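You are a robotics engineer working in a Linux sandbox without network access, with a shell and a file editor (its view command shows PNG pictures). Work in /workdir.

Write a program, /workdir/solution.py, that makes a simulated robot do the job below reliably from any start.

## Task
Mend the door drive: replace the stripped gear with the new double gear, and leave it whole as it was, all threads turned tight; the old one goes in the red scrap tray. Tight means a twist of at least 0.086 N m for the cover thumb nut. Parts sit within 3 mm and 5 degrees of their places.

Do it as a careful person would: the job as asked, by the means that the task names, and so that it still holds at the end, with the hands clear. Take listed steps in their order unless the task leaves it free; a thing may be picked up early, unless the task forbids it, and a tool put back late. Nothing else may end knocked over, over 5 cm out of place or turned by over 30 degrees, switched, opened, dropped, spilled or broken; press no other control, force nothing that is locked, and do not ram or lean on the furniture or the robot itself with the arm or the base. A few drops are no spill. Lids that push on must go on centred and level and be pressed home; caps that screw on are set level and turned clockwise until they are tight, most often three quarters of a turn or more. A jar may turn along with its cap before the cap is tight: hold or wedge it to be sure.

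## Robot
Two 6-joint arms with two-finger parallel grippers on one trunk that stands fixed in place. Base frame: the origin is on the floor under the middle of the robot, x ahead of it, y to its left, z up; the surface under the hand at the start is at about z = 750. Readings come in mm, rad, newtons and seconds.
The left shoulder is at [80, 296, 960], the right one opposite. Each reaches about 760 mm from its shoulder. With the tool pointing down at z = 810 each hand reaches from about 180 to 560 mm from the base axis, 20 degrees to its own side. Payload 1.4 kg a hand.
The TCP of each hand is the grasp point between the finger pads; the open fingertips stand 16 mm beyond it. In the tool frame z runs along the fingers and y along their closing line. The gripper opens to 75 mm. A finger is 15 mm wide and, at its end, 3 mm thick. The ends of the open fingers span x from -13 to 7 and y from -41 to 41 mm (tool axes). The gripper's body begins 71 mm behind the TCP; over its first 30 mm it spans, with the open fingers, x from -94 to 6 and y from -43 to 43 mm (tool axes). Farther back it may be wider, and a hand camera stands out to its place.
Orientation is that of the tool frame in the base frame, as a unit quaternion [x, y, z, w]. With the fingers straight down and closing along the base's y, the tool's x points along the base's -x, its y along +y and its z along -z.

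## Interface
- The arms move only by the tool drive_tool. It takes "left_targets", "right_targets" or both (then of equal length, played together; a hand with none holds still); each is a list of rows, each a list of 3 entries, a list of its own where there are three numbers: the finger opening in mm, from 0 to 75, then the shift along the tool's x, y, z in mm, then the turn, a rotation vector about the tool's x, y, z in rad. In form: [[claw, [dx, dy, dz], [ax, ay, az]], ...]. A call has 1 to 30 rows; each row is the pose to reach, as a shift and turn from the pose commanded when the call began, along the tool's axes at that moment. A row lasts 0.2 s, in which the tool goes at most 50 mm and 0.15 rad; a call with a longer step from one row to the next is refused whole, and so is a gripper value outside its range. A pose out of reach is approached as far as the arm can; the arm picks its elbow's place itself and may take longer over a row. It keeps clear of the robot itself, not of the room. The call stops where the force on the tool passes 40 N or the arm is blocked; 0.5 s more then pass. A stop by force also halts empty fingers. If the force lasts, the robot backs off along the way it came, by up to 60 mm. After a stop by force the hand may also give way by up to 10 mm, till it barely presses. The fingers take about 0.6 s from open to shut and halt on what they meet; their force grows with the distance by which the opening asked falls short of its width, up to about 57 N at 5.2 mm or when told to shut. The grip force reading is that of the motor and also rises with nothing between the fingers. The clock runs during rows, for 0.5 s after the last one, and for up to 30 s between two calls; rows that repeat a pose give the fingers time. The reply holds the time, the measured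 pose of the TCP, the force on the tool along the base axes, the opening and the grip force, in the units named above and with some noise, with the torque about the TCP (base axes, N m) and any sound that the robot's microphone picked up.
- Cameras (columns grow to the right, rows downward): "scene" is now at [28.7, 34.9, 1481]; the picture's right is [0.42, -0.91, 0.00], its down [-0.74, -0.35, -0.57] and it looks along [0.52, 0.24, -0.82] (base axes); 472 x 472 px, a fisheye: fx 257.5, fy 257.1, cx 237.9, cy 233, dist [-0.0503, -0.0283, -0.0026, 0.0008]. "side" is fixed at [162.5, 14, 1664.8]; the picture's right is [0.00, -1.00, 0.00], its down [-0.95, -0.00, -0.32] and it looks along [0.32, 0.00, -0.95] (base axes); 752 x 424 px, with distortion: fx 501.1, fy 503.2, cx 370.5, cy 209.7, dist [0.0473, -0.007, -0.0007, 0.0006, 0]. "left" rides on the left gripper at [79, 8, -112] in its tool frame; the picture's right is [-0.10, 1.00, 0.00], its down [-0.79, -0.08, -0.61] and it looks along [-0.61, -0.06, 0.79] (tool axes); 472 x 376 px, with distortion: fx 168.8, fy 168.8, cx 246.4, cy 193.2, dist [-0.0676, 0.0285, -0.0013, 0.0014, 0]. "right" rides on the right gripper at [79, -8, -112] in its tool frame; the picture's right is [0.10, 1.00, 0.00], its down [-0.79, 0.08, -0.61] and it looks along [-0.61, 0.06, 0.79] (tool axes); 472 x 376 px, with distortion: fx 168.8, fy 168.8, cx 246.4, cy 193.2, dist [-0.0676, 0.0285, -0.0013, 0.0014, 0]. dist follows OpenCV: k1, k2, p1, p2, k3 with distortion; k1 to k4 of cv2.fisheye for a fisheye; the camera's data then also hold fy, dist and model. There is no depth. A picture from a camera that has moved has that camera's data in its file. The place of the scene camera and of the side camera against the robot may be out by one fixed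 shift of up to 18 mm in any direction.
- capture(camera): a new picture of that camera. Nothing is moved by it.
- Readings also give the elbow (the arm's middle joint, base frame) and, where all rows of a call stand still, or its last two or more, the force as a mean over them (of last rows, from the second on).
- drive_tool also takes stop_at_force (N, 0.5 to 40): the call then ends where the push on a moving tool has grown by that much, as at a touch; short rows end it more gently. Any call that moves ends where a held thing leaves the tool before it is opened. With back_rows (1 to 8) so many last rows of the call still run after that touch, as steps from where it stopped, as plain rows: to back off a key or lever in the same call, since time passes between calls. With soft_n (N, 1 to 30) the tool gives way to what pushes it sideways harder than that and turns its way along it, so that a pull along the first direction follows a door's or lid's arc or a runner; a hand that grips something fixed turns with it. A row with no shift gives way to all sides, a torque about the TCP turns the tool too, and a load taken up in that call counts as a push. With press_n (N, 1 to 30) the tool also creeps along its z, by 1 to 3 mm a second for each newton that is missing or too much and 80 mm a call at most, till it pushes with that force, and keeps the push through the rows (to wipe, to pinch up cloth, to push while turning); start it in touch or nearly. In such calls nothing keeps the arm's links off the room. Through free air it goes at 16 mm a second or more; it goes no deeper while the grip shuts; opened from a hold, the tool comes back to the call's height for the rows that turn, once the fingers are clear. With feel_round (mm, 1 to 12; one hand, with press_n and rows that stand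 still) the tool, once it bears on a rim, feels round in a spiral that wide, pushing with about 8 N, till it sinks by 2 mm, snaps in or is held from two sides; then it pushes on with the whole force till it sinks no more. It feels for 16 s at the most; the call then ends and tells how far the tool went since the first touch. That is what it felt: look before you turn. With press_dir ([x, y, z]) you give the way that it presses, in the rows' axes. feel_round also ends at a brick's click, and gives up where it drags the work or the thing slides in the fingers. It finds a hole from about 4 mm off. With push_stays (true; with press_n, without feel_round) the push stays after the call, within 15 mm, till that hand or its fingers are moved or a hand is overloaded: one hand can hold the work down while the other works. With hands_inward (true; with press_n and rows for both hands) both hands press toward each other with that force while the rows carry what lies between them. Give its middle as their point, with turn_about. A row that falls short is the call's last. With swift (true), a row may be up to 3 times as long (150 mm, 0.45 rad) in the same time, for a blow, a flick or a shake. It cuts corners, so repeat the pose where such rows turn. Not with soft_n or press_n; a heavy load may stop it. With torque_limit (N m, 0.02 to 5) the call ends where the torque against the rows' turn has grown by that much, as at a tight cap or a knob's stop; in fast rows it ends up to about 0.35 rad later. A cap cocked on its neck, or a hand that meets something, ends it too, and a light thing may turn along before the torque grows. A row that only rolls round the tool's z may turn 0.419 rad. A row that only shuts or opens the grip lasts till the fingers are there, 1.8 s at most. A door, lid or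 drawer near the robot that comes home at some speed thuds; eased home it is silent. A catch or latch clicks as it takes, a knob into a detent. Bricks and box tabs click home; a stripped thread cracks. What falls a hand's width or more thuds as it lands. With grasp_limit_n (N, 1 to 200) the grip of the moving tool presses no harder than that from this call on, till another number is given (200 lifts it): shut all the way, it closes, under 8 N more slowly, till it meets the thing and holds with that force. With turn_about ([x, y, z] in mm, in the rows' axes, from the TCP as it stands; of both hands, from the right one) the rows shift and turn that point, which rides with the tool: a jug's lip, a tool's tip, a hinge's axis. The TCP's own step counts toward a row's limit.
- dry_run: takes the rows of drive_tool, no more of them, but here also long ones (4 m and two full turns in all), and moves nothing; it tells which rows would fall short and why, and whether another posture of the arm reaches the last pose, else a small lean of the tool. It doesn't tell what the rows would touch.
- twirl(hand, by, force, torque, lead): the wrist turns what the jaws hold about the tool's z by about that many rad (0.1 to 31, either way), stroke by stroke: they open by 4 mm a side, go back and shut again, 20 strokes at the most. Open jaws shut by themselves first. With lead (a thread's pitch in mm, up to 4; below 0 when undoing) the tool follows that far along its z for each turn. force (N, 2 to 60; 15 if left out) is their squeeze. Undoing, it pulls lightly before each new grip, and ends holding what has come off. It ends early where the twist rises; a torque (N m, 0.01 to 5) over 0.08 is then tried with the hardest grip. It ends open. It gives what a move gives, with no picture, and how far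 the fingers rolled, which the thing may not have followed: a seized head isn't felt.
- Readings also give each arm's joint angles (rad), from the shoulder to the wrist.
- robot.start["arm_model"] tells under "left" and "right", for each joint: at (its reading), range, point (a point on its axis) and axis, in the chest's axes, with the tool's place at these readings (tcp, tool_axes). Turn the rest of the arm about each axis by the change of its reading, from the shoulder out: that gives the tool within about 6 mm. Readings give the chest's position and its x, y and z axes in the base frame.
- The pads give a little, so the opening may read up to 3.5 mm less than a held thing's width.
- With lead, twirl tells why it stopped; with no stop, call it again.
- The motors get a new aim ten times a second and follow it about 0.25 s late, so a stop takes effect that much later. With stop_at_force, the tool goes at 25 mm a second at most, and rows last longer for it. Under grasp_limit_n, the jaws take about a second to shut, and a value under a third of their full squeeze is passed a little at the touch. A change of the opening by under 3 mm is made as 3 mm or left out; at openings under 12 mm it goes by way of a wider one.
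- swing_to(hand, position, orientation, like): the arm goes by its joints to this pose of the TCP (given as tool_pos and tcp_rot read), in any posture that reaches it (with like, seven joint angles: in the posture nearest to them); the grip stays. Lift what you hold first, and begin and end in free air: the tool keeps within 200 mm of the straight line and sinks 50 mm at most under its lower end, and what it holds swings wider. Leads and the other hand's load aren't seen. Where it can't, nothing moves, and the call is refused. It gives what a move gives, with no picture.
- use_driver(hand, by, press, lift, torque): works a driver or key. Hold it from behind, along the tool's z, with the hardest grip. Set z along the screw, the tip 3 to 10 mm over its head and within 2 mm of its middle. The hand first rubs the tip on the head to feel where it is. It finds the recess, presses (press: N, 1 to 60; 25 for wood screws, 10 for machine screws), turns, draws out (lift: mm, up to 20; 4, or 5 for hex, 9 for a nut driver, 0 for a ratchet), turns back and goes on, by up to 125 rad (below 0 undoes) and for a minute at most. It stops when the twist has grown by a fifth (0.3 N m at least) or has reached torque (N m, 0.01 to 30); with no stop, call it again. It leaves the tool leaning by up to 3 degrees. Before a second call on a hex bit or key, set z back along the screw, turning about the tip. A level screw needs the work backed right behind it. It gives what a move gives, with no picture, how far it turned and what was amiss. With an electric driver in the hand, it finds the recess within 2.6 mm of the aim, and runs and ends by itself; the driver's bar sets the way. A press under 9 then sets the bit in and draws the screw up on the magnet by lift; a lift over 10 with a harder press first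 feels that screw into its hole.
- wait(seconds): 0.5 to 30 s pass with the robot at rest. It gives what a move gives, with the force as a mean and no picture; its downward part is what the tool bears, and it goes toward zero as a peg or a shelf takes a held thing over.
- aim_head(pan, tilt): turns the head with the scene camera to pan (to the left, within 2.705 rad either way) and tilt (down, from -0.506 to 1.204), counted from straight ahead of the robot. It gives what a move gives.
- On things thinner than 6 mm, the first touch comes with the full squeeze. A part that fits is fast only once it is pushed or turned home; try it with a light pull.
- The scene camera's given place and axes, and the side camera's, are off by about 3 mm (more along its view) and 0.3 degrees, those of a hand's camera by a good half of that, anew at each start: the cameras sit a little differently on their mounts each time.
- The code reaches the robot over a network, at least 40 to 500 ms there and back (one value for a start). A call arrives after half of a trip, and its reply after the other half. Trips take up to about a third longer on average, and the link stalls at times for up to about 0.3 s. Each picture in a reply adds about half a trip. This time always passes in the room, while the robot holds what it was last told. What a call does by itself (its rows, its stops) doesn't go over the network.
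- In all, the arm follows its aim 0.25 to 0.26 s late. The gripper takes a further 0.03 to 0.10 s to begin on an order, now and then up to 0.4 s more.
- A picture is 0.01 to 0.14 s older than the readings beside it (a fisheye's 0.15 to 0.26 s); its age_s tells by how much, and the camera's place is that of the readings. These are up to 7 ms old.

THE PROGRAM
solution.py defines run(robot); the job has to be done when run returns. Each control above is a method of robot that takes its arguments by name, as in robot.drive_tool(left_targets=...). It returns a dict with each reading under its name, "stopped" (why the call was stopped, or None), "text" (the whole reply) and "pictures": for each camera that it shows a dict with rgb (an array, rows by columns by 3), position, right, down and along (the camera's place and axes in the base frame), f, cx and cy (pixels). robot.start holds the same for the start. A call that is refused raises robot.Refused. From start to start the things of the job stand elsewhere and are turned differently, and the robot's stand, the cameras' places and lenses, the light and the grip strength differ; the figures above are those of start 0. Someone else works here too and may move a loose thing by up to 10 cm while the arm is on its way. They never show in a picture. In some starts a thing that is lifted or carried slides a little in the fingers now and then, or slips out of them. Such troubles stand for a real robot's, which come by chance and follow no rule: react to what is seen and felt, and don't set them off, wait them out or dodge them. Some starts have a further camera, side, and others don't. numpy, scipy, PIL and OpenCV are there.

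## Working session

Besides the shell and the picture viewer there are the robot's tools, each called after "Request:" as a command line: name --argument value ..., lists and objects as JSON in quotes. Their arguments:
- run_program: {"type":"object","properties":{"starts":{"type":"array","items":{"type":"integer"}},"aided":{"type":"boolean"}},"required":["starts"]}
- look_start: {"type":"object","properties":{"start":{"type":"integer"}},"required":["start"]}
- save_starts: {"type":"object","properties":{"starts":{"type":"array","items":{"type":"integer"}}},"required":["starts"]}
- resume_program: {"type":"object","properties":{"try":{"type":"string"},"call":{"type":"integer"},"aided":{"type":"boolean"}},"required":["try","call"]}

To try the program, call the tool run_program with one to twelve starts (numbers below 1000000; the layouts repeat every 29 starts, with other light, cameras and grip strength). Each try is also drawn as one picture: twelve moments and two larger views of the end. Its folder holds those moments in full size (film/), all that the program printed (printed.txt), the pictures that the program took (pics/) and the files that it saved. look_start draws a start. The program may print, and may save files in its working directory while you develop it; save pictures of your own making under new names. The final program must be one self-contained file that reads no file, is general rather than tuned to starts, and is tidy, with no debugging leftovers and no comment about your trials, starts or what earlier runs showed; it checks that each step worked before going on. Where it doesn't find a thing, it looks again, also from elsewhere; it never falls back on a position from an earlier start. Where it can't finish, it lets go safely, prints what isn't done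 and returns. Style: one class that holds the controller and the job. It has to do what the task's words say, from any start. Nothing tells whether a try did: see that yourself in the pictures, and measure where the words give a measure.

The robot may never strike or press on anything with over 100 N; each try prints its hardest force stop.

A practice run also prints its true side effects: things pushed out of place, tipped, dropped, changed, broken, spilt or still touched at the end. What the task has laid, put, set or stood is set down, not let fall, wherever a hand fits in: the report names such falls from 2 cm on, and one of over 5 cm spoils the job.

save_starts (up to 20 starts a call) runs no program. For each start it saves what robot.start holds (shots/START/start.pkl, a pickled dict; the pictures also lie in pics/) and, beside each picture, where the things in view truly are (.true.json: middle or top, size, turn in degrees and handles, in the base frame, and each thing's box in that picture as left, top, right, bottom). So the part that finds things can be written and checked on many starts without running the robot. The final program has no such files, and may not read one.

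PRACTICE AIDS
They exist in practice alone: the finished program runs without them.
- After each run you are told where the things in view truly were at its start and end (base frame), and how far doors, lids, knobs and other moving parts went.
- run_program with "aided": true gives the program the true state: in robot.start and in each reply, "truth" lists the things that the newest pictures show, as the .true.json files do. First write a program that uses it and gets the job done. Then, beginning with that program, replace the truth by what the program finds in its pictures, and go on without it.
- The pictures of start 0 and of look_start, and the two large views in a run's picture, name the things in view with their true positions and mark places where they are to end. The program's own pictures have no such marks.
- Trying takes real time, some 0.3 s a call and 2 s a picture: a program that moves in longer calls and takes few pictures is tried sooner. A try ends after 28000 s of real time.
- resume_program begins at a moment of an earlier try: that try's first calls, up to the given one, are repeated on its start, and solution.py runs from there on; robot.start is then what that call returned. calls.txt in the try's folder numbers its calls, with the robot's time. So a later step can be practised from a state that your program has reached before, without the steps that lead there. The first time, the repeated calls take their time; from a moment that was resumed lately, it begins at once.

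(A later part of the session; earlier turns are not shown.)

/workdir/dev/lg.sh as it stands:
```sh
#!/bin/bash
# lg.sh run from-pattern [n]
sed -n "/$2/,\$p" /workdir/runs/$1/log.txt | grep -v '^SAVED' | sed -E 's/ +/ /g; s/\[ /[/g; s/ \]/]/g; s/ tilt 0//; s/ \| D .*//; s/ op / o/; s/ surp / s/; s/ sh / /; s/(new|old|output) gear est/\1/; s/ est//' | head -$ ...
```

```bash
cd /workdir; dev/lg.sh 017_start8 '== fit the new gear' 90 150 | grep -v "^ File\|^ try\|^ ~\|Traceback"; echo; dev/lg.sh 017_start17 '== fit the new gear' 26 150
```

```text
===== fit the new gear
164 356s close_in G [-156.9 42.6 45.7] h -0.09 s[-0.8 -2.9 0.9] 0.78 0.76 o32.4 | new [-155.3 45.6 -0.] 0.0 true [-156.3 44.5 -0.5] -166
 spot True new [-157.9 44.1 2.3] 0.0 true [-156.3 44.5 -0.5] -166 
 spot True new [-158. 43.9 2.1] 0.0 true [-156.3 44.5 -0.5] -166 166 close_in G [-158.8 43.5 31.9] o32.4
 spot True new [-158.5 43.5 2.3] -0.0 true [-156.3 44.5 -0.5] -166 168 close_in G [-159.5 42.5 19.7] o32.4
 spot True new [-158.2 44. 1.9] -0.0 true [-156.3 44.5 -0.5] -166 170 close_in G [-158.9 44. 22.1] o32.4
 spot True new [-157.7 44. 1.6] -5.2 true [-155.6 45.3 0.5] -166 172 grasp G [-158.8 44.1 22.] o10.8
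174 369s thread_on G [-26.2 28.2 103.] h -0.00 s[0.1 0. 0.2] 0.89 1.00 o10.8 | new [-25.2 28.2 82.6] -0.0 true [-26.2 30.4 81.5] -161 tilt 1
176 371s thread_on G [-26.6 28.1 88.6] h 0.00 s[-0.1 -0.9 -0.] 0.93 0.99 o10.8 | new [-25.5 28.1 68.1] 0.0 true [-26.2 30.4 66.5] -161 tilt 1
179 374s thread_on G [-24.6 29.7 83.8] h 0.01 s[-0.1 2. 0.9] 0.97 0.99 o10.8 | new [-23.2 29.9 63.4] 0.3 true [-24.7 31.8 61.5] -161
 gauge [1. -0.1 -1.4]
181 377s thread_on G [-29.3 28.4 83.7] h 0.00 s[-0.1 -0.2 -0.1] 0.96 0.98 o10.8 | new [-27.1 28.5 61.8] 0.3 true [-29. 30.4 61.5] -161 tilt 1
184 380s thread_on G [-28.1 26.9 75.] h 0.00 s[0.1 0. -0.2] 0.99 0.98 o10.8 | new [-25.9 27. 53.2] 0.2 true [-28.3 29.7 53.5] -161 tilt 1
186 382s work_home G [-28.2 27.2 67.3] h -0.00 s[0.1 -1.2 -0.1] 0.96 0.93 o10.8 | new [-24.8 28.1 45.4] -0.1 true [-27.6 29. 45.5] -161 tilt 1
188 385s work_home G [-28. 27.3 58.] h 0.00 s[0.1 0.1 0.3] 0.95 0.92 o10.8 | new [-24.7 28.2 36.2] 0.0 true [-27.6 29. 36.5] -161 tilt 1
 nut [-46.7 -65.1 -0.5] -107 0 | cover [62.9 -77.1 0.] 0 0 | output gear [115.3 82.7 0.] 4 0 | old gear [116. -4.2 -0.5] 0 0 | new gear [-27.6 29. 35.
===== fit the output gear
192 393s close_in G [116.8 80.7 34.8] h -0.01 s[-0.5 1.1 0.8] 0.89 0.88 o31.9 | output [119.1 81.8 -1.5] 0.2 true [115.3 82.7 0.] 4
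 spot True output [119.1 81.6 -1.7] 0.2 true [115.3 82.7 0.] 4 
 spot True output [119.4 82.7 -1.] 0.2 true [115.3 82.7 0.] 4 194 close_in G [118.8 81.9 23.2] o31.9
 spot False output [119.4 82.7 -1.] 0.2 true [115.3 82.7 0.] 4 196 close_in G [118.9 82.7 13.5] o31.9
 spot True output [119.4 82.1 -1.2] 0.3 true [115.3 81.3 0.] 2 198 grasp G [119.1 82.7 13.5] o12.5
200 404s thread_on G [-1.5 25.1 111.6] h 0.00 s[-0.8 -1.4 -0.] 0.90 1.00 o12.5 | output [-1.2 24.9 96.9] 0.1 true [-4.9 29. 97.] 1 tilt 1
202 406s thread_on G [-0.6 26.9 97.1] h -0.00 s[0.4 -1.3 0.3] 0.88 0.97 o12.5 | output [-0.4 26.6 82.3] -0.2 true [-3.5 30.4 83.] 1 tilt 1
205 410s thread_on G [-0.2 29.7 90.4] h 0.00 s[-0.4 2.2 0.8] 0.93 0.97 o12.5 | output [0.2 29.4 75.6] 0.2 true [-2.8 32.5 76.] 1 tilt 1
 gauge [-0.3 0. 0.4]
207 412s thread_on G [2.3 29.6 90.3] h 0.00 s[0.2 0.2 -0.3] 0.95 0.99 o12.5 | output [2.5 29.3 76.] 0.2 true [-0.7 33.2 76.] 1 tilt 1
209 414s thread_on G [-1.2 28. 90.2] h 0.00 s[0.1 0.1 0.1] 0.92 0.97 o12.5 | output [-1.2 27.7 75.9] 0.2 true [-4.2 31.1 76.] 1 tilt 1
211 417s thread_on G [0.5 28.4 90.3] h 0.00 s[-0.3 -0.2 0.] 0.94 1.00 o12.5 | output [0.7 28.1 76.] 0.2 true [-2.1 31.8 76.] 1 tilt 1
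213 419s thread_on G [-0.1 27.9 90.2] h 0.00 s[0.1 0.2 0.2] 0.93 0.98 o12.5 | output [0.2 27.7 75.8] 0.2 true [-2.8 31.1 76.] 1 tilt 2
216 422s thread_on G [-0.6 26.8 81.2] h 0.00 s[-0. -0.3 -0.4] 0.98 0.98 o12.5 | output [-0.5 26.5 66.8] 0.1 true [-2.8 29.7 67.] 1 tilt 2
218 425s work_home G [-0.3 26.6 67.3] h -0.00 s[-0.6 0.5 -0.] 0.97 0.98 o12.5 | output [0.5 27.6 52.9] -0.0 true [-2.8 29.7 53.] 1 tilt 1
220 428s work_home G [-0.3 26.7 57.2] h -0.00 s[-0.1 0.5 0.3] 0.99 0.99 o12.5 | output [0.4 27.7 42.8] -0.0 true [-2.8 29.7 43.] 1 tilt 1
 nut [-46.7 -65.1 -0.5] -107 0 | cover [62.9 -77.1 0.] 0 0 | output gear [-2.1 29. 43.] 2 0 | old gear [116. -4.2 -0.5] 0 0 | new gear [-27.6 29. 35.5
===== fit the cover
224 434s close_in G [70.8 -76. 50.1] h 0.02 s[0.3 -0.8 -0.8] 0.80 0.67 o74.9 | cover [68.9 -73.8 -4.9] 1.0 true [62.9 -77.1 0.] 0
 spot True cover [67.4 -80. -5.5] 0.3 true [62.9 -77.1 0.] 0 
 spot True cover [67.1 -80.9 -5.5] 0.1 true [62.9 -77.1 0.] 0 226 close_in G [66.6 -81.5 23.1] o74.9
 spot True cover [67.7 -80.3 -5.4] 0.1 true [62.9 -77.1 0.] 0 228 close_in G [66.7 -80.6 13.] o74.9
 spot False cover [67.7 -80. -5.4] 0.3 true [62.9 -78.5 0.] 0 230 grasp G [64.5 -80. 8.7] o53.8
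232 448s thread_on G [-5.8 27.1 75.8] h 0.00 s[-0.5 -0.7 0.2] 1.00 1.00 o53.8 | cover [-2.9 27.1 61.6] 0.2 true [-4.2 29.7 62.] 0 tilt 1
234 450s thread_on G [-5. 28. 63.1] h 0.00 s[0.1 0.1 -0.3] 0.99 0.98 o53.8 | cover [-2. 28. 49.] 0.0 true [-3.5 30.4 49.] 0 tilt 1
237 454s thread_on G [-3.1 30.4 60.1] h 0.00 s[-0.3 2.1 1.] 0.99 0.98 o53.8 | cover [0.1 30.5 46.] 0.3 true [-2.1 33.2 46.] 0 tilt 1
 gauge [0. 0. -1.5]
240 457s thread_on G [-4.7 27.3 50.8] h 0.00 s[-0.2 0.3 -0.6] 1.00 1.00 o53.8 | cover [-1.5 27.3 35.2] 0.2 true [-3.5 29. 37.] 0
242 460s work_home G [-3.5 27.7 46.4] h 0.00 s[0. -0.5 0.1] 1.00 1.00 o53.8 | cover [-0.5 27.7 30.8] 0.1 true [-2.8 29.7 33.] 0
 nut [-46.7 -65.1 -0.5] -107 0 | cover [-2.8 29.7 33.] 0 0 | output gear [-2.1 29. 43.] 2 0 | old gear [116. -4.2 -0.5] 0 0 | new gear [-27.6 29. 35.5
===== screw the nut tight
246 468s close_in G [-48.9 -68.5 32.5] h -0.12 s[0. -0.1 1.] 0.85 0.81 o37.7 | nut [-47.5 -67.8 -1.8] 0.1 true [-46.7 -65.1 -0.5] -107
 spot True nut [-45.6 -67. -2.3] 0.1 true [-46.7 -65.1 -0.5] -107 
 spot True nut [-48.1 -67.2 0.1] 0.1 true [-46.7 -65.1 -0.5] -107 248 close_in G [-48.4 -67.7 16.4] o37.7
 spot True nut [-47.8 -67.8 -1.2] 0.1 true [-46.7 -65.1 -0.5] -107 250 close_in G [-49.9 -67.7 7.8] o37.7
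 spot False nut [-47.8 -67.9 -1.2] -7.3 true [-46. -64.3 0.5] -117 tilt 3 252 grasp G [-50.3 -67.6 6.5] o16.6
254 479s thread_on G [-4.4 25.9 103.9] h -0.00 s[-0.1 -1.4 0.2] 0.98 0.97 o16.6 | nut [-2. 25.9 96.1] -0.2 true [-1.4 28.3 93.5] -110 tilt 3
256 481s thread_on G [-3.6 28.1 90.1] h 0.00 s[-0.1 0.2 0.2] 0.98 0.98 o16.6 | nut [-1.2 28.1 82.3] 0.0 true [-0.7 30.4 79.5] -110 tilt 3
259 484s thread_on G [-1.6 30.3 85.8] h 0.00 s[-0.3 2.3 0.6] 0.98 0.96 o16.6 | nut [0.9 30.4 78.1] 0.2 true [1.4 32.5 75.5] -109 tilt 3
 gauge [1.8 -0.1 -2.1]
261 487s thread_on G [-7.7 28.5 86.] h 0.00 s[-0.2 0.2 -0.1] 0.99 0.99 o16.6 | nut [-3.4 28.4 76.2] 0.2 true [-4.9 30.4 76.5] -109 tilt 3
264 490s thread_on G [-5.7 27.4 81.4] h 0.00 s[0.1 -0.1 -0.3] 0.99 0.99 o16.6 | nut [-1.4 27.3 71.5] 0.1 true [-2.8 29.7 71.5] -109
 STOP 265 stopped in row 10 (left hand): the held thing left the tool; the commanded pose is now the measured one
 TEXT 265 stopped in row 10 (left hand): the held thing left the tool; the commanded pose is now the measured one
 heading, last = self.turn_nut(arm, yaw_of(nut.R), first, push=2), last + 0.3
 r=super().turn_nut(arm,a,b,*x,**k);log(' turn %.2f>%.2f got %.2f tw %.3f lag'%(a,b,r,arm.twist),(arm.aim-arm.q)*1e3,'op',arm.opening,'rise %.1f'%c.nu
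 if self.follow(arm, self.path(arm, arm.q, poses), **options):
 return self.send(arm, aims + aims[-1:], **options)
 thing, arm.held, arm.held.p = arm.held, None, None
 ^^^^^^^^^^
AttributeError: 'NoneType' object has no attribute 'p' and no __dict__ for setting new attributes


===== fit the new gear
167 302s close_in G [-180.3 -25. 46.5] h 0.61 s[-3.1 0.7 1.2] 0.50 0.95 o31.5 | new [-175.1 -24. -0.] 0.0 true [-176.1 -24.7 -0.5] 15
 spot False new [-175.1 -24. -0.] 0.0 true [-176.1 -24.7 -0.5] 15 
 spot True new [-175.5 -24.6 -0.] 0.0 true [-176.1 -24.7 -0.5] 15 
171 316s overlook G [-177.2 -27.3 97.8] h -0.00 s[-0.5 -0.7 -0.8] 0.79 0.98 o31.5 | new [-175.5 -24.6 -0.] 0.0 true [-176.1 -24.7 -0.5] 15
 spot True new [-177.8 -24.3 -0.] 0.0 true [-176.1 -24.7 -0.5] 15 
174 325s close_in G [-180.2 -25.5 45.3] h 0.61 s[-0.6 0.7 0.2] 0.47 1.00 o31.5 | new [-177.8 -24.3 -0.] 0.0 true [-176.1 -24.7 -0.5] 15
 spot False new [-177.8 -24.3 -0.] 0.0 true [-176.1 -24.7 -0.5] 15 
 spot True new [-175.5 -24.6 -0.] 0.0 true [-176.1 -24.7 -0.5] 15 
178 338s overlook G [-176.7 -25.6 97.5] h -0.00 s[-0.2 0.9 -0.5] 0.80 0.97 o31.5 | new [-175.5 -24.6 -0.] 0.0 true [-176.1 -24.7 -0.5] 15
 spot True new [-177.7 -23.5 -0.] 0.0 true [-176.1 -24.7 -0.5] 15 
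181 347s close_in G [-180.2 -25.3 45.3] h 0.61 s[0. -0.9 0.1] 0.47 0.95 o31.5 | new [-177.7 -23.5 -0.] 0.0 true [-176.1 -24.7 -0.5] 15
 spot False new [-177.7 -23.5 -0.] 0.0 true [-176.1 -24.7 -0.5] 15 
 spot True new [-175.5 -24.6 -0.] 0.0 true [-176.1 -24.7 -0.5] 15 
185 361s overlook G [-176.8 -25.9 98.2] h 0.00 s[-0.2 0.4 -0.3] 0.80 0.97 o31.5 | new [-175.5 -24.6 -0.] 0.0 true [-176.1 -24.7 -0.5] 15
 spot True new [-178. -23.8 -0.] 0.0 true [-176.1 -24.7 -0.5] 15 
188 369s close_in G [-180.1 -25.1 45.7] h 0.61 s[-0.6 -0.3 0.3] 0.48 0.90 o31.5 | new [-178. -23.8 -0.] 0.0 true [-176.1 -24.7 -0.5] 15
 spot False new [-178. -23.8 -0.] 0.0 true [-176.1 -24.7 -0.5] 15 
 spot True new [-175.4 -24.7 -0.] 0.0 true [-176.1 -24.7 -0.5] 15 
192 383s overlook G [-176.9 -25.6 97.2] h 0.00 s[-0.5 0.6 -0.3] 0.79 0.97 o31.5 | new [-175.4 -24.7 -0.] 0.0 true [-176.1 -24.7 -0.5] 15
 spot True new [-178.1 -23.6 -0.] 0.0 true [-176.1 -24.7 -0.5] 15 
195 391s close_in G [-180.3 -25.3 44.9] h 0.61 s[0.6 -0.4 0.2] 0.47 1.00 o31.5 | new [-178.1 -23.6 -0.] 0.0 true [-176.1 -24.7 -0.5] 15
 spot False new [-178.1 -23.6 -0.] 0.0 true [-176.1 -24.7 -0.5] 15 
 spot True new [-175.5 -24.5 -0.] 0.0 true [-176.1 -24.7 -0.5] 15 
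199 405s overlook G [-177.7 -25.5 97.8] h 0.01 s[-0.6 0.7 -0.2] 0.78 0.93 o31.5 | new [-175.5 -24.5 -0.] 0.0 true [-176.1 -24.7 -0.5] 15
 spot True new [-177.9 -23.4 -0.] 0.0 true [-176.1 -24.7 -0.5] 15 
```

```bash
cd /workdir; ls; sed -n 1,330p dev/job.py
```

```text
an1.py
an10.py
an2.py
an3.py
an4.py
an5.py
an6.py
an7.py
an8.py
an9.py
bun1.pkl
bun1.py
cam.py
col.py
dev
feas.py
feas2.py
fit0.py
fit1.py
kin.py
mont.py
pics
runs
s1.py
s2.py
s3.py
s4.py
s5.py
s6.py
shots
solution.py
start0
t1.py
tab.py
v
"""Mends the door drive: nut, cover and gears off, the new double gear in, all back on, the old gear into the tray.

The arms are soft and their readings are off by degrees, so every hand picture is fitted to the outlines of
the board and the drive. That gives the hand's true pose. All poses are in the board's frame: the origin is on
its top, x runs along it and y away from the robot. Lengths are in mm, angles in rad.
"""
from types import SimpleNamespace

import cv2
import numpy as np
from scipy.spatial.transform import Rotation

UP = np.array([0.0, 0.0, 1.0])
BOARD_TOP = 758.0
JOINTS = [0, 1, 3, 4, 5, 6]
JOINT_FRICTION = np.array([0.005, 0.015, 0.010, 0.008, 0.005, 0.006])
BEND_RANGE = np.array([1.0, 0.7, 0.7, 0.7, 0.7, 2.5])
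LEANS = np.radians([12, 19, 26, 33, 40, 6, 0])
STUD_TOP = 76.0
THREAD_PITCH = 0.8
TWIST = 0.1
# Where parts are laid aside if there is room, from the drive's middle.
NUT_PLACE, GEAR_PLACE, COVER_PLACE, HAND_OVER_PLACE = (-140, -10), (-135, 50), (10, -105), (-125, -90)


def block(x, y, low, high):
    return np.array([[i * x, j * y, z] for i in (-1, 1) for j in (-1, 1) for z in (low, high)], float)


def drum(radius, low, high):
    return np.array([[radius * np.cos(a), radius * np.sin(a), z]
                     for a in np.arange(24) * np.pi / 12 for z in (low, high)])


# A thing's shape is a list of convex solids; where pictures show less of the first one, `faces` holds that.
# A part also has: its seat on the drive, its height when it rests on the tip of its shaft, where on it the
# fingers go, how wide it is there, and the opening and the squeeze for it.
DOUBLE_GEAR = dict(shape=[drum(21.2, 0, 5), drum(7.5, 5, 12), drum(6, 12, 25)], faces=[drum(21.2, 3, 5)], radius=21,
                   seat=(-25, 0, 36), perch=62.0, grip=20, width=11.7, claw=32, squeeze=57)
THINGS = {
    "board": dict(shape=[block(300, 128, -0.01, 0)], colour="green"),
    "drive": dict(shape=[block(85.8, 42, 0, 8.7), block(68, 27, 8, 32), block(63.5, 22.5, 32, 35.3)]),
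    "works": dict(shape=[drum(8, 36, 48) - [51, 0, 0], drum(2, 36, 62) - [25, 0, 0], drum(3, 36, 77),
                         drum(8, 36, 48) + [24, 0, 0], block(10, 10, 8, 32) - [45, 33, 0]], seat=(0, 0, 0)),
    "tray": dict(shape=[block(48, 43, 0, 18)], colour="red"),
    "cover": dict(shape=[block(68, 27, 0, 34)], faces=[block(68, 27, 33.9, 34)], colour="blue",
                  seat=(0, 0, 33), perch=44.5, grip=19, width=54, claw=75, squeeze=20),
    "nut": dict(shape=[drum(8.9, 0, 13)], faces=[drum(8.9, 12.9, 13)], radius=9, shades=("light", "dark"),
                seat=(0, 0, 67), perch=STUD_TOP, grip=10, width=16.7, claw=38, squeeze=30),
    "output gear": dict(shape=[drum(18.9, 0, 5), drum(6, 5, 18)], faces=[drum(18.9, 3, 5)], radius=19, shades=("dark",),
                        seat=(0, 0, 43), perch=STUD_TOP, grip=14, width=12, claw=32, squeeze=57),
    "old gear": dict(DOUBLE_GEAR, shades=("tan",)),
    "new gear": dict(DOUBLE_GEAR, shades=("light",)),
}
# The robot's own base and shoulders, from the point under its middle at the board's height.
BODY = [block(160, 400, -BOARD_TOP, 105), block(50, 50, 105, 280) + [80, 296, 0], block(50, 50, 105, 280) + [80, -296, 0]]


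class Trouble(Exception):
    """A step can't be done."""


class Dropped(Trouble):
    """A part has left the fingers."""


class OutOfReach(Trouble):
    """A hand can't get at a part."""


# ---------------------------------------------------------------- geometry

def turn(vector):
    return cv2.Rodrigues(np.asarray(vector, float))[0]


def turn_of(matrix):
    return Rotation.from_matrix(matrix).as_rotvec()


def spin(yaw):
    return turn([0, 0, yaw])


def yaw_of(matrix):
    return np.arctan2(matrix[1, 0], matrix[0, 0])


def wrap(angle, period=2 * np.pi):
    return (angle + period / 2) % period - period / 2


def hand_axes(heading, lean):
    """Tool axes with the camera looking along `heading` and the fingers leaning that way."""
    return spin(heading) @ turn([0, -lean, 0]) @ np.diag([-1.0, 1.0, -1.0])


def heading_of(tool):
    return np.arctan2(-tool[0, 1], tool[1, 1])


def make_thing(name):
    thing = SimpleNamespace(name=name, p=None, R=np.eye(3), faces=THINGS[name]["shape"], colour="plain", radius=0,
                            mounted=False, rise=0.0)
    vars(thing).update(THINGS[name])
    thing.girth = cv2.arcLength(cv2.convexHull(thing.shape[0][:, :2].astype(np.float32)), True)
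    return thing


def placed(thing, solids=None):
    return [solid @ thing.R.T + thing.p for solid in solids or thing.shape]


def lattice(xs, ys, zs):
    return np.stack(np.meshgrid(xs, ys, zs), -1).reshape(-1, 3).astype(float)


def finger_points(opening, side):
    """Points on one finger, in the tool's frame."""
    z = np.array([17, 5, -8, -20, -44, -68])
    back, thick = np.interp(-z, [-17, 68], [-13, -70]), np.interp(-z, [-17, 20, 68], [4, 16, 30])
    return np.concatenate([lattice([b, b / 2, 8], side * (opening / 2 + np.array([0, t])), [h])
                           for h, b, t in zip(z, back, thick)])


def hand_points(opening):
    """Points on the fingers, the gripper's body and its camera, in the tool's frame."""
    return np.concatenate([finger_points(opening, -1), finger_points(opening, 1),
                           lattice(np.linspace(-94, 20, 6), np.linspace(-44, 44, 5), [-71]),
                           lattice([55, 79, 103], [-30, 0, 30], [-90, -125])])


def gap(points, thing):
    """How far the points stay from the boxes round a thing's solids."""
    local = (points - thing.p) @ thing.R
    return min(np.linalg.norm(np.maximum(0, np.maximum(s.min(0) - local, local - s.max(0))), axis=-1).min()
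               for s in thing.shape)


# ---------------------------------------------------------------- kinematics

def forward(arm, q):
    """Tool position, tool axes and Jacobian at the joint angles q."""
    R, t, points, axes = np.eye(3), np.zeros(3), [], []
    for point, axis, angle in zip(arm.points, arm.axes, q - arm.zero):
        points.append(R @ point + t)
        axes.append(R @ axis)
        Q = turn(axis * angle)
        t, R = t + R @ (point - Q @ point), R @ Q
    p = R @ arm.tcp + t
    return p, R @ arm.tool, np.hstack([np.cross(axes, p - np.array(points)), axes]).T


def inverse(arm, p, R, q, limits=(-9, 9)):
    """Joint angles near q that give the pose, and by how much they miss it. At a limit the tool's lean gives."""
    weight = np.array([1, 1, 1, 80, 80, 80.0])
    q = np.clip(q, *limits)
    for _ in range(30):
        at, axes, J = forward(arm, q)
        miss, J = np.r_[p - at, turn_of(R @ axes.T)] * weight, J * weight[:, None]
        free = np.ones(6, bool)
        for _ in range(3):
            step = np.linalg.solve((J * free).T @ (J * free) + 2 * np.eye(6), (J * free).T @ miss)
            free &= ~((q <= limits[0]) & (step < 0) | (q >= limits[1]) & (step > 0))
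        if np.abs(step).max() < 1e-5:
            break
        q = np.clip(q + step * min(1, 0.3 / np.abs(step).max()), *limits)
    return q, np.abs(miss).max()


def likeness(postures, others):
    return np.exp(-0.5 * (((postures[..., None, :] - others) / BEND_RANGE) ** 2).sum(-1))


def bend(arm, q):
    """How far the true joint angles lie from the readings q, by the pictures so far."""
    return (arm.bend_mean + likeness(q, arm.postures) @ arm.bend_weights
            + arm.bend_rest * np.exp(-0.5 * (((q - arm.bend_at) / BEND_RANGE / 0.25) ** 2).sum()))


def learn_bend(arm, offset, lasting):
    """Take in an offset seen at the present posture; one that isn't lasting counts until the next one."""
    if lasting:
        arm.postures, arm.offsets = np.vstack([arm.postures, arm.q]), np.vstack([arm.offsets, offset])
        arm.bend_mean = arm.offsets.mean(0)
        arm.bend_weights = np.linalg.solve(likeness(arm.postures, arm.postures) + 0.02 * np.eye(len(arm.postures)),
                                           arm.offsets - arm.bend_mean)
    arm.bend_at = arm.q
    arm.bend_rest = arm.bend_rest + offset - bend(arm, arm.q)


def true_pose(arm, q):
    return forward(arm, q + bend(arm, q))[:2]


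def solve(arm, p, R, q, margin=0.0):
    """Joint readings near q at which the tool truly has the pose, and by how much they miss it."""
    for _ in range(2):
        offset = bend(arm, q)
        q, miss = inverse(arm, p, R, q + offset, arm.limits + offset + [[margin], [-margin]])
        q = q - offset
    return q, miss


def radial(arm, p):
    """The heading that points from the arm's shoulder to p."""
    return np.arctan2(*(p - arm.points[0])[1::-1])


def posture(arm, p, R, margin=0.0):
    """As `solve`, for a pose anywhere."""
    q = inverse(arm, p, hand_axes(radial(arm, p), LEANS[1]), arm.zero, arm.limits)[0]
    return solve(arm, p, R, q, margin)


def off_body(arm, q):
    """How far the hand stays from the robot's own body at the readings q."""
    p, R, _ = forward(arm, q)
    return gap(hand_points(75) @ R.T + p, arm.body)


def reaches(arm, p, R):
    q, miss = posture(arm, p, R, 0.04)
    return miss < 0.3 and off_body(arm, q) > 3


# ---------------------------------------------------------------- pictures

def balanced(rgb):
    """The picture with its colour cast taken out, by the board's green."""
    r, g, b = np.moveaxis(cv2.blur(rgb, (5, 5))[::2, ::2] + 1, -1, 0)
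    board = (g > 1.2 * r) & (g < 1.8 * r) & (g > 1.08 * b) & (g > 80) & (g < 235)
    if board.sum() < 200:
        return rgb
    return rgb * np.float32([np.median((g / r)[board]) / 1.5, 1, np.median((g / b)[board]) / 1.25]).clip(0.9, 1.1)


def make_view(picture):
    """A picture with its camera and, for each colour, a map of where it is and one whose edges are sharp."""
    rgb = balanced(picture["rgb"].astype(np.float32))
    soft = cv2.GaussianBlur(rgb, (0, 0), 0.8) + 6
    log, (r, g, b) = np.log(soft), np.moveaxis(soft, -1, 0)
    gr, gb = log[..., 1] - log[..., 0], log[..., 1] - log[..., 2]
    green = (np.minimum(g - r, 2.2 * (g - b)) / np.minimum(g, 120) / 0.16 - 0.6).clip(0, 1)
    light = np.minimum((g / cv2.dilate(g, np.ones((9, 9))) - 0.45) / 0.3, (0.75 - gr) / 0.15).clip(0, 1)
    blue = np.minimum((gr - gb - 0.25) / 0.2, (0.02 - gb) / 0.1).clip(0, 1)
    red = np.minimum((-gr - 0.35) / 0.2, (0.55 - gb) / 0.2).clip(0, 1)
    axes = np.array([picture["right"], picture["down"], picture["along"]]).T
    return SimpleNamespace(
        rgb=rgb, log=log, green=(green * light, rgb[..., 1] / 2), plain=(1 - green, rgb @ np.float32([0.62, -1, 0.38])),
        blue=(blue, rgb[..., 2] - rgb[..., 1]), red=(red, rgb[..., 0] - rgb[..., 1]), free=np.ones(g.shape, np.uint8),
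        p=np.array(picture["position"], float), R=Rotation.from_matrix(axes).as_matrix(),
        f=np.array([picture["f"], picture.get("fy", picture["f"])]), c=np.array([picture["cx"], picture["cy"]]),
        dist=np.array(picture.get("dist", np.zeros(5)), float), fisheye=picture.get("model") == "fisheye")


def project(view, points):
    X, k = (np.asarray(points, float) - view.p) @ view.R, view.dist
    if view.fisheye:
        r = np.hypot(X[..., 0], X[..., 1]) + 1e-9
        a = np.arctan2(r, X[..., 2])
        gain = a * (1 + k[0] * a ** 2 + k[1] * a ** 4 + k[2] * a ** 6 + k[3] * a ** 8) / r
        u, unseen = X[..., :2] * gain[..., None], a > 1.1
    else:
        z = np.maximum(X[..., 2], 1e-3)
        x, y = X[..., 0] / z, X[..., 1] / z
        r2 = x * x + y * y
        gain = 1 + r2 * (k[0] + r2 * (k[1] + r2 * k[4]))
        u = np.stack([x * gain + 2 * k[2] * x * y + k[3] * (r2 + 2 * x * x),
                      y * gain + k[2] * (r2 + 2 * y * y) + 2 * k[3] * x * y], -1)
        unseen = r2 > 4
    return np.where(unseen[..., None], 20.0, u) * view.f + view.c


def sample(image, pixels):
    grid = pixels.reshape(len(pixels), -1, 2).astype(np.float32)
    values = cv2.remap(image, grid[..., 0], grid[..., 1], cv2.INTER_CUBIC, borderMode=cv2.BORDER_REPLICATE)
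    return values.reshape(pixels.shape[:-1] + image.shape[2:])


def in_sight(view, pixels):
    h, w = view.free.shape
    i = np.clip(pixels.round().astype(int), 0, [w - 1, h - 1])
    return (pixels > 3).all(-1) & (pixels < [w - 4, h - 4]).all(-1) & (view.free[i[..., 1], i[..., 0]] > 0)


def mask_out(view, points):
    pixels = project(view, points)
    pixels = pixels[np.abs(pixels).max(1) < 2000]
    if len(pixels) > 2:
        cv2.fillConvexPoly(view.free, cv2.convexHull(pixels.round().astype(np.int32)), 0)


def plan(view, colour, xs, ys, z):
    """A colour's map as if seen from straight above at height z: the points, the map and what is in sight."""
    points = lattice(xs, ys, [z]).reshape(len(ys), len(xs), 3)
    pixels = project(view, points)
    seen = in_sight(view, pixels)
    return points, sample(getattr(view, colour)[0], pixels).clip(0, 1) * seen, seen


def shadow(eye, points):
    """Where the points appear on the plane z = 0, as seen from `eye`."""
    return eye[:2] + (points[..., :2] - eye[:2]) * eye[2] / np.maximum(eye[2] - points[..., 2:], 1)


def hull(eye, solid):
    """The corners of a convex solid that make up its outline, anticlockwise."""
    return solid[cv2.convexHull(shadow(eye, solid).astype(np.float32), returnPoints=False)[:, 0]]


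def clearance(eye, points, solid):
    """How far outside the solid's outline the points appear."""
    corners = shadow(eye, hull(eye, solid))
    sides = np.roll(corners, -1, 0) - corners
    normals = sides[:, ::-1] * [1, -1] / (np.linalg.norm(sides, axis=1, keepdims=True) + 1e-9)
    return (shadow(eye, points) @ normals.T - (corners * normals).sum(1)).max(-1)


def outline(view, thing, others, step, faces=False):
    """Points and tangents along a thing's outline, where it is in sight and no other thing is in line with it."""
    solids, parts = placed(thing, thing.faces if faces else thing.shape), []
    rivals = [(solid, 1) for solid in solids + placed(thing)[len(solids):]]
    rivals += [(solid, 3) for other in others for solid in placed(other)]
    for solid in solids:
        corners = hull(view.p, solid)
        corners = np.vstack([corners, corners[:1]])
        run = np.r_[0, np.cumsum(np.linalg.norm(np.diff(shadow(view.p, corners), axis=0), axis=1))]
        at = np.arange(step / 2, run[-1], step)
        a, b = (np.column_stack([np.interp(at + s, run, column) for column in corners.T]) for s in (-0.2, 0.2))
```

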